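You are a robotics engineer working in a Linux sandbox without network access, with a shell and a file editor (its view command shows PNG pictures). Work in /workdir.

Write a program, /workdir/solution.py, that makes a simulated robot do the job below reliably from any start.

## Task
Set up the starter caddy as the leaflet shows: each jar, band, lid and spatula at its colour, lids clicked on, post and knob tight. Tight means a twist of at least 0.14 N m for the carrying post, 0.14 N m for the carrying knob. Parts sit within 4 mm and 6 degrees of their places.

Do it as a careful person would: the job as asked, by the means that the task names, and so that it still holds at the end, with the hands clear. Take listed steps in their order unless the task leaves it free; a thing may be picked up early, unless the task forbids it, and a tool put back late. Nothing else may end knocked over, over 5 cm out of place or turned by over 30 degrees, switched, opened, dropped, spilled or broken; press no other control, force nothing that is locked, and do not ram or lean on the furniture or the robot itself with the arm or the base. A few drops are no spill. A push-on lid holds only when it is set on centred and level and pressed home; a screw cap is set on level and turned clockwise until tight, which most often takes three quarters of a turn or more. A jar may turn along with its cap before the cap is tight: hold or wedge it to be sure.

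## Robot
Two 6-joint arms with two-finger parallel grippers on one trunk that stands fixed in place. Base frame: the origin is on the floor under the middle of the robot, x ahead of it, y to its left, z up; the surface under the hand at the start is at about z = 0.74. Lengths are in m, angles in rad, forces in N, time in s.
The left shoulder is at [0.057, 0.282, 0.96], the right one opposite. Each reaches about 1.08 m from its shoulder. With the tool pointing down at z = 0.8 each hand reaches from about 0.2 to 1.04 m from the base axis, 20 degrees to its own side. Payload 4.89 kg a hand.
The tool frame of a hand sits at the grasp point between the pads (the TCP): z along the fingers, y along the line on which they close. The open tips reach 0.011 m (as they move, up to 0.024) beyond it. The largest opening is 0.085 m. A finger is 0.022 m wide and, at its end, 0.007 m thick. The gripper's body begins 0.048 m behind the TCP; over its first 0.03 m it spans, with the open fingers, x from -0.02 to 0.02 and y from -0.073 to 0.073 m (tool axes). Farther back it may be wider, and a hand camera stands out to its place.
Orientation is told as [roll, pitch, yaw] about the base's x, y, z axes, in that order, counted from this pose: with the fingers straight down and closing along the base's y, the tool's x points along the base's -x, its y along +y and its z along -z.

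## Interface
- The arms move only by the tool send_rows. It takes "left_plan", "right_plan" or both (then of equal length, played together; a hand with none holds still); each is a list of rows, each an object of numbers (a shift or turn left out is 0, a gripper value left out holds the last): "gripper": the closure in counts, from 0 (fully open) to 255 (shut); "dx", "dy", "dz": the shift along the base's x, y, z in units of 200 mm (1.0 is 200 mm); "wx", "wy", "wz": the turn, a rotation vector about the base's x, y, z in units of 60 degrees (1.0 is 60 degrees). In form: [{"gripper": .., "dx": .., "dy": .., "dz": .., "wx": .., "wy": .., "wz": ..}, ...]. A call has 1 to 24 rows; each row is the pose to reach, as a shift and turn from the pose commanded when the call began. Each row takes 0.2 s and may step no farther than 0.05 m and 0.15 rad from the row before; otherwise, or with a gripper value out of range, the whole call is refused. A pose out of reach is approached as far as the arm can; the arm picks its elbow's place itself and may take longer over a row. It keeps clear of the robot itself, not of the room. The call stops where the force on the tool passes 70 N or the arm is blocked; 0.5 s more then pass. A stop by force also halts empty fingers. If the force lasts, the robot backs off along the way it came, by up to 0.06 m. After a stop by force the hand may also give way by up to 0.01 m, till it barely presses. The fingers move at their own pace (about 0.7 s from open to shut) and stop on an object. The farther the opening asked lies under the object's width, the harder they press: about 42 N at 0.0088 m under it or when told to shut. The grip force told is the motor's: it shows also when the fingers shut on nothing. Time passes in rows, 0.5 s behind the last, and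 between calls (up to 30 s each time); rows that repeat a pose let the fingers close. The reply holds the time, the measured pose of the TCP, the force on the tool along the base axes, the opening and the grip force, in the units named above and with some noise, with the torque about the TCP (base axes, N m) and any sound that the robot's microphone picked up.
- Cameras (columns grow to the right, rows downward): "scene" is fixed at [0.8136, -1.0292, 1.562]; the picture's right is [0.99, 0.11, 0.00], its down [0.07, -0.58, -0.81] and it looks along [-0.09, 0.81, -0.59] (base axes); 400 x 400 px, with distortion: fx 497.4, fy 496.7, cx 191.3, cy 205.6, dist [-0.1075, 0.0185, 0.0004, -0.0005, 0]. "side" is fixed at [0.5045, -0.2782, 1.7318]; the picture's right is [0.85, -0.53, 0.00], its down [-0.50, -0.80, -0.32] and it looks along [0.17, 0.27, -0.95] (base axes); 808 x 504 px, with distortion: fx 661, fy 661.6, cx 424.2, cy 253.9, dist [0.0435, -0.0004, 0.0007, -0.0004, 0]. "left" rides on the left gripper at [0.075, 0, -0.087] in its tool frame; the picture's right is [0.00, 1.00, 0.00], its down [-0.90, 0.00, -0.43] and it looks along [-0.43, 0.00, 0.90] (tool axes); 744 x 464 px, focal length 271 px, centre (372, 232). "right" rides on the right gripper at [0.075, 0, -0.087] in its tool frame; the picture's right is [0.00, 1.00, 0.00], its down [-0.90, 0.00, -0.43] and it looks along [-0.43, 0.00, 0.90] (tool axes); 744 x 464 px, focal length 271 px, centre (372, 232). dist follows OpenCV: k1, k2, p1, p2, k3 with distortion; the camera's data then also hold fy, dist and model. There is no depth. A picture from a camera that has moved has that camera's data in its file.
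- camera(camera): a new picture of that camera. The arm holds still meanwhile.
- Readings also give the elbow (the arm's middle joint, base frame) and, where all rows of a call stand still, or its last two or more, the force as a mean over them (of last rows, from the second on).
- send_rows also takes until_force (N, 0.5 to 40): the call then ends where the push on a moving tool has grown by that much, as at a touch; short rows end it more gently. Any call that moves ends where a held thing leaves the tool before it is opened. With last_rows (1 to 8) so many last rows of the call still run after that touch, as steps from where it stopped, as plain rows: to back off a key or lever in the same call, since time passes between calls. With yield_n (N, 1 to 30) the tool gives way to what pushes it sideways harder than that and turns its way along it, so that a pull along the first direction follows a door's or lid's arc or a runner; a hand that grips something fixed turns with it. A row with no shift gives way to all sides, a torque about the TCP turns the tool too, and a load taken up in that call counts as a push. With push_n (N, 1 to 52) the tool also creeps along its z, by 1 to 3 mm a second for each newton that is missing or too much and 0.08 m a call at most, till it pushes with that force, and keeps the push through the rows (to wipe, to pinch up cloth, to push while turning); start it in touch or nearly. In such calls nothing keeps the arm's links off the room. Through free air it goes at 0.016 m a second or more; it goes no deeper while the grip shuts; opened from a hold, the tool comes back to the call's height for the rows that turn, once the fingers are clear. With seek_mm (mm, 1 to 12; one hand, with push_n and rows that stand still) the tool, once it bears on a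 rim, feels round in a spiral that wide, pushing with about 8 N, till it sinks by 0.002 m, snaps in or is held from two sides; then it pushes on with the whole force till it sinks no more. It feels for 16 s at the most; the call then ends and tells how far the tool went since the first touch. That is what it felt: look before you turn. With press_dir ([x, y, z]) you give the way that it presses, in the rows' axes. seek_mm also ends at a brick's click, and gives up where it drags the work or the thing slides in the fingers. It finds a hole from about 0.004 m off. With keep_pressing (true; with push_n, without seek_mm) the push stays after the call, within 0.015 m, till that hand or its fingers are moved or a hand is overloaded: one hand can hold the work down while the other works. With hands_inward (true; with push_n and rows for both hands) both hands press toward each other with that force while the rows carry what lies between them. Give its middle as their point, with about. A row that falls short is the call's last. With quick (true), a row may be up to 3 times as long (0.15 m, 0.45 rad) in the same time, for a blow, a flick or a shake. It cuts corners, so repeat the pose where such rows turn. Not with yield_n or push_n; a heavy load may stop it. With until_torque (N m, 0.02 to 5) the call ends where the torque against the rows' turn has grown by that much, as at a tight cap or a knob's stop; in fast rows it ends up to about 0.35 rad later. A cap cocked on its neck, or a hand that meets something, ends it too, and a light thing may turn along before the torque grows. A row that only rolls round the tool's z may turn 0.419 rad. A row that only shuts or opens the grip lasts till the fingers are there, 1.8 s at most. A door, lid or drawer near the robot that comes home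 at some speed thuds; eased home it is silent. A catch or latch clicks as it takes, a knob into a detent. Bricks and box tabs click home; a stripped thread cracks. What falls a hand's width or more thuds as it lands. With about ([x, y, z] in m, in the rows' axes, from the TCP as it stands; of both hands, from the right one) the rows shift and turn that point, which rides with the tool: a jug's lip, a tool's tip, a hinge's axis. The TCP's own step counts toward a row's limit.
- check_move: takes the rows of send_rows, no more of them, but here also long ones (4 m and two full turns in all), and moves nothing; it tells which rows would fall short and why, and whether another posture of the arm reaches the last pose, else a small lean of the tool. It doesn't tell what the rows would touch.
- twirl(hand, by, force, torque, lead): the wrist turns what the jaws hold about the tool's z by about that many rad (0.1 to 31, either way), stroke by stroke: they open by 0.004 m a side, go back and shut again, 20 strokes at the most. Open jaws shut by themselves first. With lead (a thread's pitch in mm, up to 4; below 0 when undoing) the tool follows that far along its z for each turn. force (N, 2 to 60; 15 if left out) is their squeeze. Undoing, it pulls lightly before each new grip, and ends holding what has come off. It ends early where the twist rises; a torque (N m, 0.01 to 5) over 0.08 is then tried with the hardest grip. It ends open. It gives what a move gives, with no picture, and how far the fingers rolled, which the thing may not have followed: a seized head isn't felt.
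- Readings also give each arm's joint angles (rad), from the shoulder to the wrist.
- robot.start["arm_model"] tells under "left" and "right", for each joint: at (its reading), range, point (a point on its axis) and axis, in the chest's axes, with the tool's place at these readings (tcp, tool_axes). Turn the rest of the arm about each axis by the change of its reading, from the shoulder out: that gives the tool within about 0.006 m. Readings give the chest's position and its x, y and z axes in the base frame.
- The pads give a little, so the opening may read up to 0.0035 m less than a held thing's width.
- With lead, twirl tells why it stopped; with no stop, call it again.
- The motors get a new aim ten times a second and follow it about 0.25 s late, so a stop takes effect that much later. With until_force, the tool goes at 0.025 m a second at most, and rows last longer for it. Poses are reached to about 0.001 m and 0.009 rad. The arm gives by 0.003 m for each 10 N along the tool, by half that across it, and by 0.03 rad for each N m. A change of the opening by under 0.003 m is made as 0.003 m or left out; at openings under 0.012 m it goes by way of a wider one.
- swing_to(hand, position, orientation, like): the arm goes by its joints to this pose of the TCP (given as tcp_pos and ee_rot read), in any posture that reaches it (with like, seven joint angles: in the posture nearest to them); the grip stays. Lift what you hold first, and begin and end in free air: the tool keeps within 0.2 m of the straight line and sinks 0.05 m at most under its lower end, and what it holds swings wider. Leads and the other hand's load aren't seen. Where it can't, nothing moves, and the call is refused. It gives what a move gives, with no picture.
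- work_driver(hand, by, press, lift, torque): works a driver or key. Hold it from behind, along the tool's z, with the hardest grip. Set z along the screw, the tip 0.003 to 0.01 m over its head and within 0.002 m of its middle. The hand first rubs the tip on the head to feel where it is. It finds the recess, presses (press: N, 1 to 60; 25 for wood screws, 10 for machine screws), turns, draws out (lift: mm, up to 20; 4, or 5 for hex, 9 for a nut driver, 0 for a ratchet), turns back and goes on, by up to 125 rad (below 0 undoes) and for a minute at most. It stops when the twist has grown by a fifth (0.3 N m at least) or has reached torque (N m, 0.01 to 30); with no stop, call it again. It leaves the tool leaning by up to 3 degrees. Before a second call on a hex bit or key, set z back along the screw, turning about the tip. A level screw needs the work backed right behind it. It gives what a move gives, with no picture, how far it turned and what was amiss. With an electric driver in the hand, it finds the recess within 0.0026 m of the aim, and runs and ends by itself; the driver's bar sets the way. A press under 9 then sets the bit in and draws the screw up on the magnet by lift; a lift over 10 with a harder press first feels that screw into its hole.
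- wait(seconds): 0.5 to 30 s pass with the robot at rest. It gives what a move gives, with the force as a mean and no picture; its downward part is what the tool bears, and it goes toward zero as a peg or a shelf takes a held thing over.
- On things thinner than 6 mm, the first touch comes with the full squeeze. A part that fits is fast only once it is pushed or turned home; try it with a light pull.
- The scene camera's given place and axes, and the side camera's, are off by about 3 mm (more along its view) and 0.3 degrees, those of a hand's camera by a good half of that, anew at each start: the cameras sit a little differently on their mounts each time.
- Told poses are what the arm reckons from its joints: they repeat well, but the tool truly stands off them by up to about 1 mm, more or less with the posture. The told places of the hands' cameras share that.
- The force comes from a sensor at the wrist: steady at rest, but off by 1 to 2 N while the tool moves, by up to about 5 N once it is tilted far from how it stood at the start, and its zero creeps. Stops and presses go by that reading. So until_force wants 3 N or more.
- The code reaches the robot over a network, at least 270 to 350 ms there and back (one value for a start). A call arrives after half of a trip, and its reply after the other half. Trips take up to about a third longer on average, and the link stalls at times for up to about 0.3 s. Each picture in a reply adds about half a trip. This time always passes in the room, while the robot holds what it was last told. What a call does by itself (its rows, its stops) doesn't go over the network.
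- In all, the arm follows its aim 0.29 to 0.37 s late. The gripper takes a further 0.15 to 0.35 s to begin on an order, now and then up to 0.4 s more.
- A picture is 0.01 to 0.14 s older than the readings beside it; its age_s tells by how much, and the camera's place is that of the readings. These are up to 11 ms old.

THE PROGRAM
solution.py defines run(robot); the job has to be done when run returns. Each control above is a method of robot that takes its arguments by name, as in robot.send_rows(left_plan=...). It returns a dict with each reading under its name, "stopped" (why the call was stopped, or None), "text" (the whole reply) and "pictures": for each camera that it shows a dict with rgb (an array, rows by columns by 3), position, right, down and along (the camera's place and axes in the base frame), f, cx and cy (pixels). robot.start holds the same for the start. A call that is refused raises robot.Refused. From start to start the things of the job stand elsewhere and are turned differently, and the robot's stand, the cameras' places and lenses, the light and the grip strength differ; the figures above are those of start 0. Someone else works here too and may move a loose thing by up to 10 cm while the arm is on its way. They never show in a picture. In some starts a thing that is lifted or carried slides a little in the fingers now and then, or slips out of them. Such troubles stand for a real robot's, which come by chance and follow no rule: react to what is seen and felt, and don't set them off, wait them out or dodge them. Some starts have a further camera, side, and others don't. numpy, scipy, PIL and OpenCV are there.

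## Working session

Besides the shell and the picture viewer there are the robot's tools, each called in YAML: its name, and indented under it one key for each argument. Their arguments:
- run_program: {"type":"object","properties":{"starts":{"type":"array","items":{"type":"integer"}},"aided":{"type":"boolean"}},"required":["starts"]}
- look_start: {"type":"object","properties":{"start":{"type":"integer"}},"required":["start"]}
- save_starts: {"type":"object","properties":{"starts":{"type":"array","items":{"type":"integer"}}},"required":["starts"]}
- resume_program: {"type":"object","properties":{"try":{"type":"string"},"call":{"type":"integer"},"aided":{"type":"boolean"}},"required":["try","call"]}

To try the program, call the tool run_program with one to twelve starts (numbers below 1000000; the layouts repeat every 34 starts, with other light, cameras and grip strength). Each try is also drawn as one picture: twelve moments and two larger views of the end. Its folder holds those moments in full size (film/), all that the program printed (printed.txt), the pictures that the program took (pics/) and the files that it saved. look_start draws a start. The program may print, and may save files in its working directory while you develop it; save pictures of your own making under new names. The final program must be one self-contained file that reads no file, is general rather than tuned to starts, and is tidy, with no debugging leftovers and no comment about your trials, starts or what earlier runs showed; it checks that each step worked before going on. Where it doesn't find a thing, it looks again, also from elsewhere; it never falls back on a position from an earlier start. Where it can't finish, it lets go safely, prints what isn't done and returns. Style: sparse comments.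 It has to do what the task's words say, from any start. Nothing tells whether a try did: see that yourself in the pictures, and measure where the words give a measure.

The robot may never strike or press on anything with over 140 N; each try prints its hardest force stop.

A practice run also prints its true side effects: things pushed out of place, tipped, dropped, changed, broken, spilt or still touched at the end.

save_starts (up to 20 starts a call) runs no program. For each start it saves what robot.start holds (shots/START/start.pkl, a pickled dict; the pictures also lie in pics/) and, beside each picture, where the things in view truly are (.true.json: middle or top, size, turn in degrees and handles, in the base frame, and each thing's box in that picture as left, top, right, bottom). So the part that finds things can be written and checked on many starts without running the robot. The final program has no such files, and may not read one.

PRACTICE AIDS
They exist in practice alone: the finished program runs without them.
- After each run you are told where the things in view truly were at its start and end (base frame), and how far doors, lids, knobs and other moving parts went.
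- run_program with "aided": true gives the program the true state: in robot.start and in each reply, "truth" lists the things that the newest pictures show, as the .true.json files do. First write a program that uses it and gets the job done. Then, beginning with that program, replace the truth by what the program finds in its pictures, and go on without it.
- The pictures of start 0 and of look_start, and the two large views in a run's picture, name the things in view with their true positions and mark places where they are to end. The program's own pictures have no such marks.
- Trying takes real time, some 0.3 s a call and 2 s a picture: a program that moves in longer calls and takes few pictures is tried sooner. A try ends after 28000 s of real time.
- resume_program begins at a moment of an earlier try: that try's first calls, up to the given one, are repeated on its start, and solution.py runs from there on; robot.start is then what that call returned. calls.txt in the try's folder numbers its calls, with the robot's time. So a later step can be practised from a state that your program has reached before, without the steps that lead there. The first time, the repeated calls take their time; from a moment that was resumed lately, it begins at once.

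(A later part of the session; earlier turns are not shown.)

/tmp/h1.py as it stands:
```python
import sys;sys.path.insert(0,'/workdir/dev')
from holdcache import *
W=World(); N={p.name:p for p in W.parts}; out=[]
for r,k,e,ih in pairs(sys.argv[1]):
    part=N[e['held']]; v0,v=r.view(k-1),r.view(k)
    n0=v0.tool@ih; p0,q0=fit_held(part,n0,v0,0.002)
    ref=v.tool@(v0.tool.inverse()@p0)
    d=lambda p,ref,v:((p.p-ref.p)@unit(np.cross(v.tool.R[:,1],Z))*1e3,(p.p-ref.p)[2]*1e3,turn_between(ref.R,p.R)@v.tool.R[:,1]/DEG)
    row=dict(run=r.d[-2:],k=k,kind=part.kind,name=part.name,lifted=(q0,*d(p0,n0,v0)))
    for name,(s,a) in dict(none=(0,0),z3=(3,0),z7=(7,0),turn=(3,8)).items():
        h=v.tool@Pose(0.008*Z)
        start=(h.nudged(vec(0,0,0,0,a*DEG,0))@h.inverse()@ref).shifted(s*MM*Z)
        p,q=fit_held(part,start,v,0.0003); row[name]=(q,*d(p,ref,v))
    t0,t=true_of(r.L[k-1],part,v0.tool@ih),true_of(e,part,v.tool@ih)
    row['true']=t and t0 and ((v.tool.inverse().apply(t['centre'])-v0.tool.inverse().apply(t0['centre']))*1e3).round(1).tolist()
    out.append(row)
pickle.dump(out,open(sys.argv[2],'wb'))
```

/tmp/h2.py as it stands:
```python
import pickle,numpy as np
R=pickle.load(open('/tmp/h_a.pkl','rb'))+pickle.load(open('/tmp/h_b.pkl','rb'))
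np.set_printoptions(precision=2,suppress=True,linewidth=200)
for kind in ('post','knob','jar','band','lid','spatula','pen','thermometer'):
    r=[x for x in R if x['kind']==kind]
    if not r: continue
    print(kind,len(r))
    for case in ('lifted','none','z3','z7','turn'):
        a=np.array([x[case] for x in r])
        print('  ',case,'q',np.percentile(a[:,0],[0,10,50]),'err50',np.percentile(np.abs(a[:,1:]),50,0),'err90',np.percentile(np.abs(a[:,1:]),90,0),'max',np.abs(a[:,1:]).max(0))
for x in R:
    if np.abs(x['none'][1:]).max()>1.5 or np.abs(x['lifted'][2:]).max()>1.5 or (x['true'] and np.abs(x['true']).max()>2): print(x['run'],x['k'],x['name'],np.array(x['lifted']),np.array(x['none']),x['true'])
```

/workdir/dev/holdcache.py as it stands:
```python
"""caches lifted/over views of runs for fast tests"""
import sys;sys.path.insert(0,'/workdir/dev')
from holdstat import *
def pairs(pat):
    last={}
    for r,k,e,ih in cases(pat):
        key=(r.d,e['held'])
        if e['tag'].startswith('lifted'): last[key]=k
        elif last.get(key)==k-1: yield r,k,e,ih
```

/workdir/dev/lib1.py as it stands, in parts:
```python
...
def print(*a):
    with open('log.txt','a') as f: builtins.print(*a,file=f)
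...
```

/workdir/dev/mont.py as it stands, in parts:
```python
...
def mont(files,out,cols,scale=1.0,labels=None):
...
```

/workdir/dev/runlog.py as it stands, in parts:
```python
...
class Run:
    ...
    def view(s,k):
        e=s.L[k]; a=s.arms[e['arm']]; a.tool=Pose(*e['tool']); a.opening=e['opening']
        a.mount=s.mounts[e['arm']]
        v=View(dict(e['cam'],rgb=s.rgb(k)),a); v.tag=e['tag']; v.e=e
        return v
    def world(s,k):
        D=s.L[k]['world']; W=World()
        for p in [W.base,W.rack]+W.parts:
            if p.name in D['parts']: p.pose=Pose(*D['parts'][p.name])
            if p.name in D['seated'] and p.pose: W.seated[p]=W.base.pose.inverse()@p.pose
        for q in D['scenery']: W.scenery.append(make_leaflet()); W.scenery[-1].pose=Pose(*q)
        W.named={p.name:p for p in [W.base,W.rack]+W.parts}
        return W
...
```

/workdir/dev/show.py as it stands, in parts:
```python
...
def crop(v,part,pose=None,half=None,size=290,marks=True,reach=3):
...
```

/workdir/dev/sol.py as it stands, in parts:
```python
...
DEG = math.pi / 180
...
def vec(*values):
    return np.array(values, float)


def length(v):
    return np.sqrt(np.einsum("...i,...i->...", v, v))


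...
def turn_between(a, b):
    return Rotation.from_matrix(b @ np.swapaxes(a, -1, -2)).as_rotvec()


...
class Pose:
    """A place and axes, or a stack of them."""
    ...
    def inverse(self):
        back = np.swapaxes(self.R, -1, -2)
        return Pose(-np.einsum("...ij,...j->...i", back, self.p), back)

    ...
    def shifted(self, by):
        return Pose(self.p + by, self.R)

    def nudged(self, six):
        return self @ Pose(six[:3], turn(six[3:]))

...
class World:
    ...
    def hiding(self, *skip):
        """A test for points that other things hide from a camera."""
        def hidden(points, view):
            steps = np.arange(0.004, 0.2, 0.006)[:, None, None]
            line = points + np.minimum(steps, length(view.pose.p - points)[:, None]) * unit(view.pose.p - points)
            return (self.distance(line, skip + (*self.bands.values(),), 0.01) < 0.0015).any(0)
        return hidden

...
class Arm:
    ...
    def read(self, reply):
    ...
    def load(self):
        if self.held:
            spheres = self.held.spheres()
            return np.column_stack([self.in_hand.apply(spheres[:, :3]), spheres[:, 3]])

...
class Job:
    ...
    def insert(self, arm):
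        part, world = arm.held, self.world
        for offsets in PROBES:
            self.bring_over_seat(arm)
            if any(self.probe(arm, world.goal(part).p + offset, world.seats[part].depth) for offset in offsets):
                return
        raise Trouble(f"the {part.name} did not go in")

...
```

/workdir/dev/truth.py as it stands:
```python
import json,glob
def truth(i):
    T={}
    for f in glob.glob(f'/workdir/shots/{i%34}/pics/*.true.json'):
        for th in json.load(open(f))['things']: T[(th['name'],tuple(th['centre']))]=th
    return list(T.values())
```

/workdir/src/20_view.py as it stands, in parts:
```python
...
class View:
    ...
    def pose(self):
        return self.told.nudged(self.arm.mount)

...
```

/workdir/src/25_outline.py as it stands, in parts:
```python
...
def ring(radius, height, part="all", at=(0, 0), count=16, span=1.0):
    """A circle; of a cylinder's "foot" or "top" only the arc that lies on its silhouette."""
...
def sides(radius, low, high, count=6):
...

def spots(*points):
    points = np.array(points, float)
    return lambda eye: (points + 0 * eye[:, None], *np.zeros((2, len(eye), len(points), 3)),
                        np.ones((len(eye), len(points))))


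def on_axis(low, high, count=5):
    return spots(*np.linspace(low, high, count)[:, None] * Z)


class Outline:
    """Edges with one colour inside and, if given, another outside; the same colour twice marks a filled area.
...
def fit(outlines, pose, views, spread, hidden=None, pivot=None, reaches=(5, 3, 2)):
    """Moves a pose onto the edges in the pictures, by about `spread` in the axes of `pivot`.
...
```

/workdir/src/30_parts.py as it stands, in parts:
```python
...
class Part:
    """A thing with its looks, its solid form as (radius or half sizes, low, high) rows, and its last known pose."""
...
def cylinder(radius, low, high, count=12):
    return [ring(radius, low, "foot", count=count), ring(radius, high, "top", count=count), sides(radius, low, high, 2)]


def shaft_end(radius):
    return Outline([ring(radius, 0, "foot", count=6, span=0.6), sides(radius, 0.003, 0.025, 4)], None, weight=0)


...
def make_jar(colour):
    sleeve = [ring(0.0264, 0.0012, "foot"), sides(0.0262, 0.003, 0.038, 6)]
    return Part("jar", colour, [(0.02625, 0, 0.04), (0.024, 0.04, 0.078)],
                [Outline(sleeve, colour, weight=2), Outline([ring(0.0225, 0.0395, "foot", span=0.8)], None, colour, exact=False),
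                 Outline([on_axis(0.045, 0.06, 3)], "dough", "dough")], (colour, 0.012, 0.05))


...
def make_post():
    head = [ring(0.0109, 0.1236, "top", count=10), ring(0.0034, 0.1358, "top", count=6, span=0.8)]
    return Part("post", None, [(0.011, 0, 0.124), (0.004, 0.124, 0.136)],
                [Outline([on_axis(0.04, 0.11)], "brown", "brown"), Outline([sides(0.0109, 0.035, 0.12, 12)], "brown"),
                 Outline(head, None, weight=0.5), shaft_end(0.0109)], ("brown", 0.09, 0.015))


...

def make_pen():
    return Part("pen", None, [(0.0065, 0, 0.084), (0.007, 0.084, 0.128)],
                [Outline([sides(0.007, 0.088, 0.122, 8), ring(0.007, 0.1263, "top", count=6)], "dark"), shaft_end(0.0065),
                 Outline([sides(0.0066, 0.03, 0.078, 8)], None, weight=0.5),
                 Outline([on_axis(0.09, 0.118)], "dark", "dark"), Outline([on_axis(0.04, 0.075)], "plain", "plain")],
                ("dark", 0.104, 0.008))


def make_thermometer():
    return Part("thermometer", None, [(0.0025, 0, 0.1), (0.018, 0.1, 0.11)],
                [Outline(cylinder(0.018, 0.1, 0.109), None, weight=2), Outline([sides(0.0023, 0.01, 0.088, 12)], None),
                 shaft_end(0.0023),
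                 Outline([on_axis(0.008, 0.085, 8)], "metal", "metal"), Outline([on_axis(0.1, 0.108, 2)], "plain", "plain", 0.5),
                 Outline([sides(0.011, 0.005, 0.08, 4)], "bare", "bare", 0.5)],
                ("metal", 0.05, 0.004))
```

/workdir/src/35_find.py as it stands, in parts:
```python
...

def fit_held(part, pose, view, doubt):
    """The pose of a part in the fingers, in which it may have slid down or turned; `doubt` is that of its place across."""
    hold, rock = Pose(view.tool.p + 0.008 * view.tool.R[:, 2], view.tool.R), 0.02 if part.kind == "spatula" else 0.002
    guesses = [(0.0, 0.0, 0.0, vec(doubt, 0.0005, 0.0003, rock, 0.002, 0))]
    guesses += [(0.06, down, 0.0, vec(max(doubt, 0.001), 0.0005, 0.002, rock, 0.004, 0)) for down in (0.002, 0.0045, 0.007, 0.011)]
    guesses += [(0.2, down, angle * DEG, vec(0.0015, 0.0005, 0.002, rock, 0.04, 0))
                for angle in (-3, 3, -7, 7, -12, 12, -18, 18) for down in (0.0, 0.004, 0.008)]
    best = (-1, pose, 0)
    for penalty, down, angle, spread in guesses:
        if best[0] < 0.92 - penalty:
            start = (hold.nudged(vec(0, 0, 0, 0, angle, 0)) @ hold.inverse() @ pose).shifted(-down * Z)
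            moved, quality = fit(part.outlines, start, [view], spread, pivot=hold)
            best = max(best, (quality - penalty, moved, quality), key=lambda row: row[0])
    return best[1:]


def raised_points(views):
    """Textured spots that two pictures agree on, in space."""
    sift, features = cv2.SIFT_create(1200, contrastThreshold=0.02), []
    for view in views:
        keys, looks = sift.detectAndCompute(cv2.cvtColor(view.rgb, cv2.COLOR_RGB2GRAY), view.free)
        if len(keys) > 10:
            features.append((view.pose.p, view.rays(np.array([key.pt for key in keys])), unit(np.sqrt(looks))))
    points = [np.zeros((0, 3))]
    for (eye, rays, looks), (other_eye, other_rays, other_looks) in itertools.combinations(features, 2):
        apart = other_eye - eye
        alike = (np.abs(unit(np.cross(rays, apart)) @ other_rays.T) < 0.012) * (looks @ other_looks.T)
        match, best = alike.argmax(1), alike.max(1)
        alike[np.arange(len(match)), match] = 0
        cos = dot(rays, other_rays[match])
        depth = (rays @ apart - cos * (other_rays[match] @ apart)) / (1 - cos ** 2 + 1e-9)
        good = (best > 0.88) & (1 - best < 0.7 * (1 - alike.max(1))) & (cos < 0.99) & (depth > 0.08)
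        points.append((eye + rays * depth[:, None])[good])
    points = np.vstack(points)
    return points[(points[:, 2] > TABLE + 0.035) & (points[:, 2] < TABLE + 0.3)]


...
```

View /tmp/a.png

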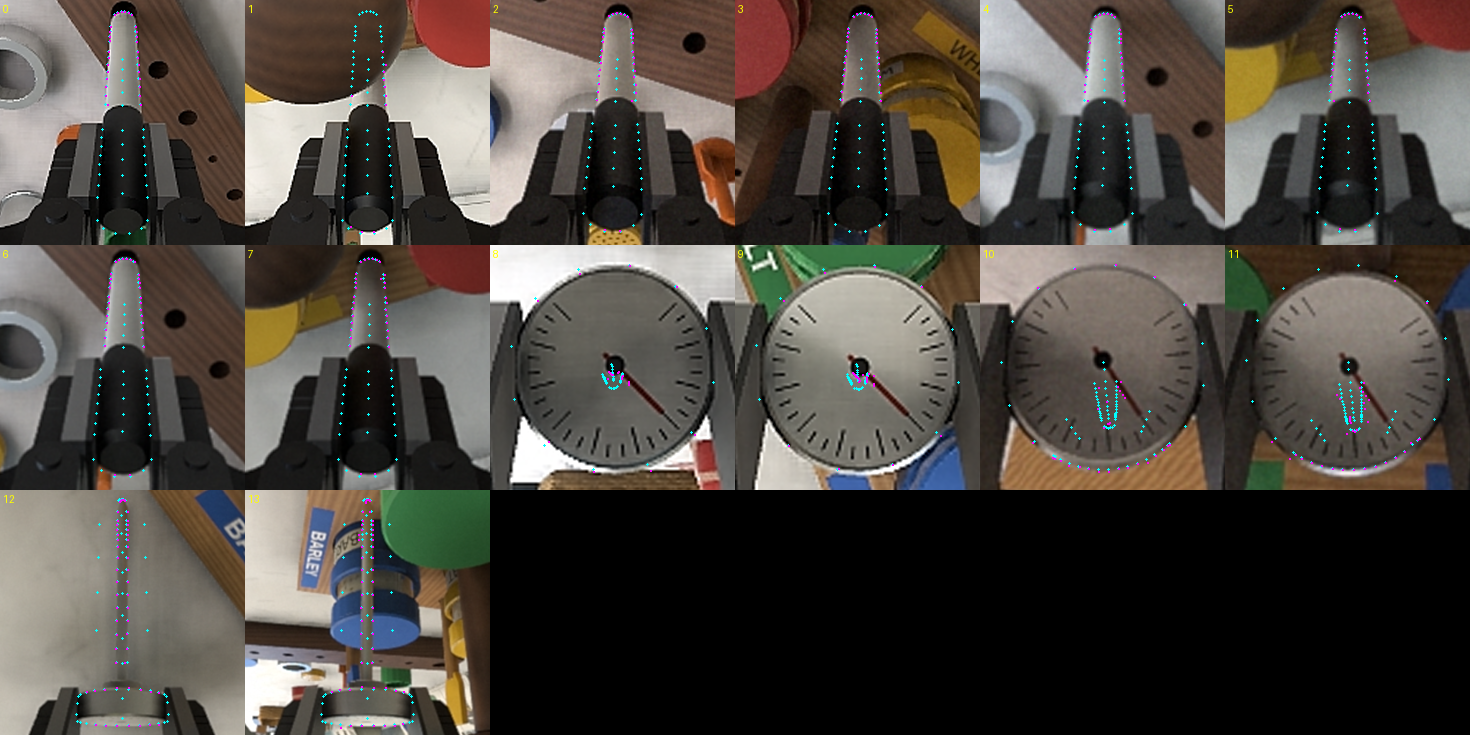

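```bash
cd /workdir && python - <<'E'
p='src/30_parts.py'; s=open(p).read()
s=s.replace('sides(0.0262, 0.003, 0.038, 6)','sides(0.0264, 0.003, 0.038, 6)')
s=s.replace('ring(0.0109, 0.1236, "top", count=10), ring(0.0034, 0.1358,','ring(0.011, 0.1239, "top", count=12), ring(0.0034, 0.1357,').replace('sides(0.0109, 0.035, 0.12, 12)','sides(0.011, 0.035, 0.12, 10)').replace('shaft_end(0.0109)','shaft_end(0.011)')
s=s.replace('''"top", count=6, span=0.8)]
    return Part("post"''','''"top", count=8, span=0.8)]
    return Part("post"''')
a=s.index('def make_pen(')
s=s[:a]+'''def make_pen():
    return Part("pen", None, [(0.0065, 0, 0.084), (0.007, 0.084, 0.128)],
                [Outline([on_axis(0.09, 0.118)], "dark", "dark"), Outline([on_axis(0.04, 0.075)], "plain", "plain"),
                 Outline([sides(0.007, 0.088, 0.122, 8), ring(0.0067, 0.1259, "top", count=6)], "dark"),
                 Outline([sides(0.0067, 0.03, 0.078, 8)], None, weight=0.5), shaft_end(0.0067)],
                ("dark", 0.104, 0.008))


def make_thermometer():
    return Part("thermometer", None, [(0.0025, 0, 0.1), (0.018, 0.1, 0.11)],
                [Outline([on_axis(0.1, 0.108, 2)], "plain", "plain", 0.5), Outline(cylinder(0.018, 0.1, 0.109), None, weight=2),
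                 Outline([under_dial(sides(0.0023, 0.03, 0.088, 10))], None),
                 Outline([under_dial(tracer) for tracer in shaft_end(0.0023).tracers], None, weight=0)],
                ("plain", 0.105, 0.03))


STEM_ON_TABLE = [Outline([on_axis(0.008, 0.085, 8)], "metal", "metal"), Outline([sides(0.011, 0.005, 0.08, 4)], "bare", "bare", 0.5)]
'''
open(p,'w').write(s)
p='src/25_outline.py'; s=open(p).read()
s=s.replace('''def spots(*points):''','''def under_dial(tracer, radius=0.019, height=0.104):
    """Leaves out what a disc higher up the axis covers."""
    def trace(eye):
        points, along, out, weight = tracer(eye)
        back = eye[:, None] - points
        share = (height - points[..., 2]) / np.maximum(back[..., 2], 1e-6)
        return points, along, out, weight * (length((points + share[..., None] * back)[..., :2]) > radius)
    return trace


def spots(*points):''')
open(p,'w').write(s)
p='src/35_find.py'; s=open(p).read()
a=s.index('def fit_held('); b=s.index('def raised_points(')
s=s[:a]+'''def fit_held(part, pose, view, doubt, hidden):
    """The pose of a part in the fingers, in which it may have slid down or turned; `doubt` is that of its place across."""
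    pads, rock = view.tool @ Pose(0.008 * Z), 0.02 if part.kind == "spatula" else 0.002
    best, quality = fit(part.outlines, pose, [view], vec(doubt, 0.0005, 0.0003, rock, 0.002, 0), hidden, pads)
    guesses = [(down, 0, vec(max(doubt, 0.001), 0.0005, 0.002, rock, 0.004, 0)) for down in (0.002, 0.0045, 0.007, 0.011)]
    guesses += [(down, angle * DEG, vec(0.0015, 0.0005, 0.002, rock, 0.04, 0))
                for angle in (-3, 3, -7, 7, -12, 12, -18, 18) for down in (0.0, 0.004, 0.008)]

    def unlikely(down, angle):
        return 0.04 + 8 * abs(down) + 0.1 * (abs(angle) > DEG) + 0.6 * abs(angle)

    for down, angle, spread in guesses:
        if quality + unlikely(down, angle) < 0.95:
            start = (pads.nudged(vec(0, 0, 0, 0, angle, 0)) @ pads.inverse() @ pose).shifted(-down * Z)
            moved, share = fit(part.outlines, start, [view], spread, hidden, pads)
            share -= unlikely(moved.p[2] - pose.p[2], length(turn_between(pose.R, moved.R)))
            if share > quality:
                best, quality = moved, share
    return best, quality


'''+s[b:]
open(p,'w').write(s)
E
python build.py; sed -i "s/p0,q0=fit_held(part,n0,v0,0.002)/W0=r.world(k-1); W1=r.world(k); p0,q0=fit_held(part,n0,v0,0.002,W0.hiding(W0.named[part.name]))/; s/fit_held(part,start,v,0.0003)/fit_held(part,start,v,0.0003,W1.hiding(W1.named[part.name]))/" /tmp/h1.py
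(time python /tmp/h1.py '013_start[34]*' /tmp/h_a.pkl) 2>&1 | tail -4 & (python /tmp/h1.py '013_start[56]*' /tmp/h_b.pkl) ; wait; python /tmp/h2.py
```

```text
real	0m39.922s
user	0m39.437s
sys	0m0.159s
post 12
   lifted q [0.65 0.66 0.73] err50 [0.35 0.16 0.01] err90 [0.81 0.59 0.01] max [1.03 2.54 0.01]
   none q [0.63 0.65 0.76] err50 [0.15 0.03 0.03] err90 [0.2  0.17 0.04] max [0.78 4.99 0.05]
   z3 q [0.61 0.64 0.71] err50 [0.39 1.01 0.08] err90 [1.12 2.78 0.57] max [1.24 3.12 0.84]
   z7 q [0.6  0.63 0.7 ] err50 [0.26 0.84 0.04] err90 [0.88 6.33 0.13] max [1.19 6.8  0.3 ]
   turn q [0.41 0.48 0.54] err50 [1.27 1.97 0.72] err90 [13.34  3.33  7.4 ] max [14.75  4.    7.99]
knob 12
   lifted q [0.79 0.84 0.92] err50 [0.3  0.08 0.  ] err90 [0.63 0.13 0.  ] max [0.81 0.24 0.  ]
   none q [0.41 0.47 0.54] err50 [0.01 0.01 0.  ] err90 [0.05 0.07 0.  ] max [0.05 0.08 0.  ]
   z3 q [0.36 0.41 0.5 ] err50 [0.14 0.24 0.  ] err90 [0.25 0.44 0.01] max [0.29 0.52 0.01]
   z7 q [0.33 0.39 0.45] err50 [0.18 0.18 0.  ] err90 [0.3  0.59 0.01] max [0.36 0.65 0.01]
   turn q [0.3  0.32 0.41] err50 [1.59 0.3  7.98] err90 [2.06 0.58 7.99] max [2.11 0.72 7.99]
jar 45
   lifted q [0.52 0.64 0.8 ] err50 [0.55 0.03 0.  ] err90 [1.6  0.24 0.01] max [2.08 1.44 0.03]
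   none q [0.28 0.42 0.74] err50 [0.04 0.01 0.01] err90 [0.35 0.44 0.03] max [1.12 4.39 0.95]
   z3 q [0.28 0.4  0.7 ] err50 [0.31 0.94 0.02] err90 [0.57 2.9  0.65] max [0.87 4.96 0.97]
   z7 q [0.25 0.39 0.67] err50 [0.5  1.64 0.03] err90 [0.84 3.11 0.05] max [1.05 4.96 0.99]
   turn q [0.1  0.22 0.53] err50 [0.75 1.84 0.74] err90 [1.17 2.83 1.75] max [1.27 5.13 1.83]
band 43
   lifted q [0.69 0.73 0.82] err50 [0.33 0.12 0.04] err90 [0.77 0.23 0.53] max [1.37 0.79 2.97]
   none q [0.7  0.75 0.83] err50 [0.04 0.05 0.03] err90 [0.11 0.14 0.04] max [0.48 0.2  0.32]
   z3 q [0.62 0.71 0.79] err50 [0.12 0.16 0.11] err90 [0.28 0.38 0.52] max [0.81 0.43 0.97]
   z7 q [0.6  0.69 0.76] err50 [0.14 0.2  0.07] err90 [0.3  0.33 0.62] max [0.85 0.45 0.94]
   turn q [0.42 0.56 0.62] err50 [0.2  0.29 0.52] err90 [0.45 0.72 1.35] max [0.66 1.15 2.24]
lid 32
   lifted q [0.77 0.82 0.89] err50 [0.28 0.09 0.  ] err90 [0.89 0.18 0.01] max [1.32 0.97 0.02]
   none q [0.55 0.68 0.83] err50 [0.05 0.04 0.  ] err90 [0.15 0.27 0.01] max [0.31 0.41 0.84]
   z3 q [0.48 0.66 0.75] err50 [0.15 0.21 0.02] err90 [0.26 0.29 0.05] max [0.29 0.39 0.78]
   z7 q [0.45 0.61 0.73] err50 [0.15 0.15 0.01] err90 [0.23 0.26 0.04] max [0.26 0.31 0.8 ]
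   turn q [0.32 0.45 0.58] err50 [0.26 0.33 0.77] err90 [0.54 0.83 2.46] max [2.27 3.1  8.  ]
spatula 21
   lifted q [0.85 0.87 0.94] err50 [0.56 0.07 0.05] err90 [1.12 0.2  0.07] max [4.38 1.16 0.11]
   none q [0.71 0.77 0.88] err50 [0.09 0.08 0.04] err90 [0.26 0.23 0.07] max [1.69 2.93 0.21]
   z3 q [0.7  0.75 0.86] err50 [0.21 0.35 0.07] err90 [0.52 2.94 0.14] max [2.06 3.99 0.22]
   z7 q [0.65 0.72 0.83] err50 [0.15 0.3  0.09] err90 [0.89 2.67 0.16] max [1.1  6.99 0.38]
   turn q [0.42 0.54 0.64] err50 [1.97 0.92 0.9 ] err90 [3.34 2.45 2.12] max [16.96  4.09  7.99]
pen 5
   lifted q [0.9  0.9  0.95] err50 [0.86 0.02 0.01] err90 [1.07 0.11 0.03] max [1.1  0.14 0.03]
   none q [0.23 0.51 0.92] err50 [0.1  0.05 0.02] err90 [0.12 0.1  0.03] max [0.13 0.13 0.03]
   z3 q [0.18 0.45 0.86] err50 [0.19 0.23 0.03] err90 [0.23 0.53 0.04] max [0.26 0.63 0.04]
   z7 q [0.16 0.43 0.83] err50 [0.2  0.33 0.02] err90 [0.7  5.49 0.09] max [0.96 6.93 0.1 ]
   turn q [0.12 0.31 0.62] err50 [4.42 1.38 2.54] err90 [11.33  2.54  5.83] max [15.85  3.09  8.  ]
thermometer 4
   lifted q [0.5  0.52 0.71] err50 [0.99 0.66 0.02] err90 [1.18 9.11 4.44] max [ 1.23 12.71  6.33]
   none q [0.76 0.76 0.78] err50 [0.1  1.4  0.01] err90 [0.17 5.83 0.02] max [0.19 7.14 0.03]
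   z3 q [0.71 0.71 0.74] err50 [0.18 1.32 0.02] err90 [0.32 5.96 0.04] max [0.38 7.41 0.05]
   z7 q [0.67 0.67 0.7 ] err50 [0.29 3.51 0.02] err90 [0.58 6.95 0.07] max [0.69 6.96 0.08]
   turn q [0.61 0.62 0.67] err50 [15.59  1.61  7.98] err90 [28.66  3.09 15.35] max [34.16  3.42 18.51]
35 103 thermometer [ 0.5   0.92 12.71 -6.33] [ 0.84 -0.19 -7.14  0.02] [0.4, 0.3, -0.3]
38 26 blue jar [0.83 0.42 0.11 0.  ] [ 0.69 -0.57 -4.39  0.04] [1.6, 0.1, 6.4]
38 76 blue spatula [0.87 0.26 0.07 0.  ] [ 0.8  -0.2  -2.76  0.01] [0.8, 1.0, 2.6]
43 50 yellow band [ 0.72  0.57 -0.79 -2.97] [ 0.86 -0.07 -0.   -0.  ] [0.4, 0.2, -0.3]
48 35 yellow jar [ 0.76  1.24  0.02 -0.  ] [ 0.71  0.64 -3.16  0.95] [0.7, 0.8, -0.1]
56 30 green jar [ 0.85 -0.03  0.01  0.  ] [ 0.52  1.12 -2.42 -0.06] [0.4, -0.2, -0.3]
56 50 yellow band [ 0.81  0.11  0.01 -0.02] [ 0.77  0.01  0.03 -0.02] [-2.4, 0.2, 0.5]
56 93 red spatula [ 0.98 -0.02 -0.11 -0.07] [0.95 0.2  0.2  0.  ] [-2.3, 0.2, 0.1]
56 105 thermometer [ 0.89  0.68  0.64 -0.  ] [ 0.79 -0.06 -2.76  0.01] [-0.4, -1.8, 0.6]
58 82 green spatula [ 0.94 -0.05 -0.17 -0.08] [ 0.71  1.69 -2.93 -0.21] [0.4, -1.0, -0.0]
65 34 yellow jar [ 0.72  0.55  0.02 -0.  ] [ 0.64  0.48 -1.69 -0.01] [-0.1, -0.7, 0.1]
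68 17 post [ 0.73  0.81 -2.54  0.01] [ 0.65  0.78 -4.99 -0.05] None
```

```bash
cd /workdir && cat > /tmp/h3.py <<'E'
import sys;sys.path.insert(0,'/workdir/dev')
from holdcache import *
R=pickle.load(open('/tmp/h_a.pkl','rb'))+pickle.load(open('/tmp/h_b.pkl','rb'))
sel=[(x['run'],x['k']) for x in sorted([x for x in R if x['kind']=='jar'],key=lambda x:x['none'][0])[:4]]+[('68',17),('58',82),('56',30),('48',35)]
W=World(); N={p.name:p for p in W.parts}; ims=[]
for run,k in sel:
    r=Run('013_start'+run); e=r.L[k]; part=N[e['held']]; v0,v=r.view(k-1),r.view(k); ih=Pose(*r.L[k-1]['in_hand'])
    W0=r.world(k-1); W1=r.world(k); p0,q0=fit_held(part,v0.tool@ih,v0,0.002,W0.hiding(W0.named[part.name]))
    ref=v.tool@(v0.tool.inverse()@p0); p,q=fit_held(part,ref,v,0.0003,W1.hiding(W1.named[part.name]))
    for vv,pp in ((v0,v0.tool@ih),(v,p)):
        im=crop(vv,part,pp,size=370,reach=2); ImageDraw.Draw(im).text((20,2),f"{run} {k} {q0:.2f} {q:.2f}",fill=(255,255,0)); ims.append(im)
mont(ims,'/tmp/a.png',4)
E
rm -f /tmp/a.png; python /tmp/h3.py
```

```text
(no output)
```

View /tmp/a.png

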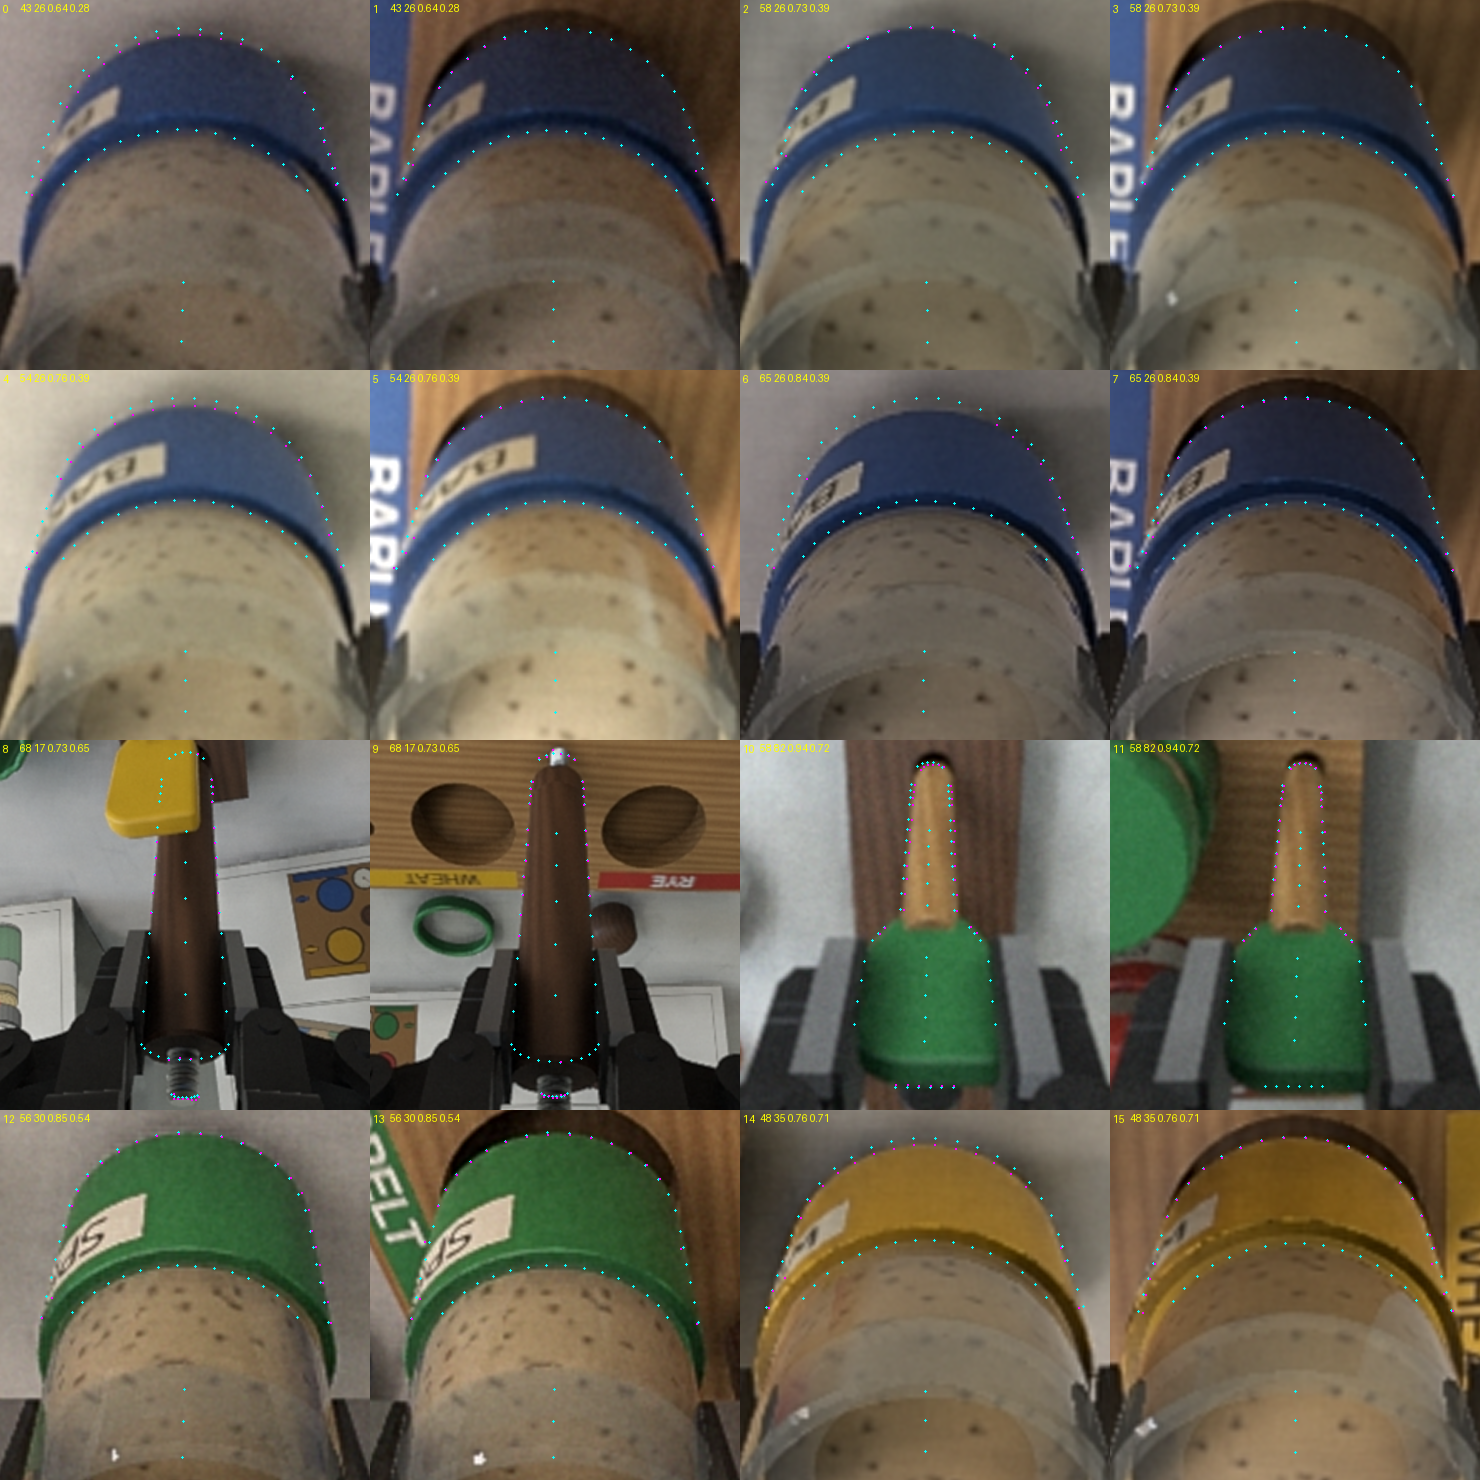

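```bash
cd /workdir && python - <<'E'
import sys;sys.path.insert(0,'dev')
from truth import truth
for t in truth(0): print({k:v for k,v in t.items() if k not in('box',)})
for i in range(0,34,3):
    T=truth(i); b=[t for t in T if 'base' in t['name']][0]['yaw']
    print(i,b,[(t['name'][:4],t.get('yaw')) for t in T if 'starter jar' in t['name'] or 'spatula' in t['name']])
E
cat runs/013_start56/printed.txt | head; ls runs/013_start56/film
```

```text
{'name': 'caddy base', 'centre': [0.672, -0.012, 0.76], 'size': [0.24, 0.176, 0.04], 'yaw': -46.0, 'tilt': 0, 'foot_top_z': [0.74, 0.78]}
{'name': 'rye starter jar', 'centre': [0.543, -0.114, 0.779], 'size': [0.053, 0.053, 0.078], 'yaw': 125.0, 'tilt': 0, 'foot_top_z': [0.74, 0.818]}
{'name': 'level band', 'centre': [0.769, -0.159, 0.746], 'size': [0.058, 0.058, 0.012], 'yaw': -51.0, 'tilt': 0, 'foot_top_z': [0.74, 0.752]}
{'name': 'jar spatula', 'centre': [0.841, -0.22, 0.812], 'size': [0.022, 0.011, 0.132], 'yaw': -45.0, 'tilt': 0, 'foot_top_z': [0.746, 0.878]}
{'name': 'wheat starter jar', 'centre': [0.623, 0.219, 0.779], 'size': [0.053, 0.053, 0.078], 'yaw': 149.0, 'tilt': 0, 'foot_top_z': [0.74, 0.818]}
{'name': 'level band', 'centre': [0.697, -0.237, 0.746], 'size': [0.058, 0.058, 0.012], 'yaw': 91.0, 'tilt': 0, 'foot_top_z': [0.74, 0.752]}
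{'name': 'jar spatula', 'centre': [0.93, -0.131, 0.812], 'size': [0.022, 0.011, 0.132], 'yaw': -45.0, 'tilt': 0, 'foot_top_z': [0.746, 0.878]}
{'name': 'spelt starter jar', 'centre': [0.464, 0.045, 0.779], 'size': [0.053, 0.053, 0.078], 'yaw': -107.0, 'tilt': 0, 'foot_top_z': [0.74, 0.818]}
{'name': 'level band', 'centre': [0.832, 0.04, 0.746], 'size': [0.058, 0.058, 0.012], 'yaw': -18.0, 'tilt': 0, 'foot_top_z': [0.74, 0.752]}
{'name': 'jar spatula', 'centre': [0.781, -0.279, 0.812], 'size': [0.022, 0.011, 0.132], 'yaw': -45.0, 'tilt': 0, 'foot_top_z': [0.746, 0.878]}
{'name': 'barley starter jar', 'centre': [0.552, 0.117, 0.779], 'size': [0.053, 0.053, 0.078], 'yaw': -71.0, 'tilt': 0, 'foot_top_z': [0.74, 0.818]}
{'name': 'level band', 'centre': [0.83, -0.104, 0.746], 'size': [0.058, 0.058, 0.012], 'yaw': -123.0, 'tilt': 0, 'foot_top_z': [0.74, 0.752]}
{'name': 'jar spatula', 'centre': [0.87, -0.19, 0.812], 'size': [0.022, 0.011, 0.132], 'yaw': -45.0, 'tilt': 0, 'foot_top_z': [0.746, 0.878]}
{'name': 'long thermometer', 'centre': [0.753, -0.312, 0.75], 'size': [0.036, 0.036, 0.11], 'yaw': -154.0, 'tilt': 81, 'foot_top_z': [0.724, 0.777]}
{'name': 'marker pen', 'centre': [0.811, -0.249, 0.81], 'size': [0.014, 0.014, 0.128], 'yaw': -45.0, 'tilt': 0, 'foot_top_z': [0.746, 0.874]}
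{'name': 'jar lid', 'centre': [0.698, 0.306, 0.748], 'size': [0.055, 0.055, 0.016], 'yaw': 99.0, 'tilt': 0, 'foot_top_z': [0.74, 0.756]}
0 -46.0 [('rye ', 125.0), ('jar ', -45.0), ('whea', 149.0), ('jar ', -45.0), ('spel', -107.0), ('jar ', -45.0), ('barl', -71.0), ('jar ', -45.0)]
3 -45.0 [('rye ', 16.0), ('jar ', -45.0), ('whea', -145.0), ('jar ', -45.0), ('spel', -41.0), ('jar ', -45.0), ('barl', -45.0), ('jar ', -45.0)]
6 -88.0 [('rye ', 62.0), ('jar ', -90.0), ('whea', 74.0), ('jar ', -90.0), ('spel', -87.0), ('jar ', -90.0), ('barl', -71.0), ('jar ', -90.0)]
9 -39.0 [('rye ', -114.0), ('jar ', -46.0), ('whea', -164.0), ('jar ', -46.0), ('spel', -43.0), ('jar ', -46.0), ('barl', -32.0), ('jar ', -46.0)]
12 -160.0 [('rye ', -136.0), ('jar ', -91.0), ('whea', 7.0), ('jar ', -91.0), ('spel', -79.0), ('jar ', -91.0), ('barl', -84.0), ('jar ', -91.0)]
15 -47.0 [('rye ', 157.0), ('jar ', -41.0), ('whea', 165.0), ('jar ', -41.0), ('spel', -45.0), ('jar ', -41.0), ('barl', -39.0), ('jar ', -41.0)]
18 -42.0 [('rye ', 162.0), ('jar ', -43.0), ('whea', 4.0), ('jar ', -43.0), ('spel', -40.0), ('jar ', -43.0), ('barl', 180.0), ('jar ', -43.0)]
21 -45.0 [('rye ', 14.0), ('jar ', -43.0), ('whea', -178.0), ('jar ', -43.0), ('spel', 44.0), ('jar ', -43.0), ('barl', 138.0), ('jar ', -43.0)]
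24 -45.0 [('rye ', -71.0), ('jar ', -42.0), ('whea', -43.0), ('jar ', -42.0), ('spel', -46.0), ('jar ', -42.0), ('barl', -39.0), ('jar ', -42.0)]
27 -45.0 [('rye ', 160.0), ('jar ', -47.0), ('whea', 66.0), ('jar ', -47.0), ('spel', -30.0), ('jar ', -47.0), ('barl', -42.0), ('jar ', -47.0)]
30 -42.0 [('rye ', 52.0), ('jar ', -47.0), ('whea', 64.0), ('jar ', -47.0), ('spel', -93.0), ('jar ', -47.0), ('barl', -40.0), ('jar ', -47.0)]
33 -51.0 [('rye ', -168.0), ('jar ', -45.0), ('whea', 86.0), ('jar ', -45.0), ('spel', -50.0), ('jar ', -45.0), ('barl', -47.0), ('jar ', -45.0)]
00_0s.png
01_28s.png
02_67s.png
03_112s.png
04_202s.png
05_254s.png
06_437s.png
07_556s.png
08_687s.png
09_950s.png
10_1170s.png
11_1382s.png
```

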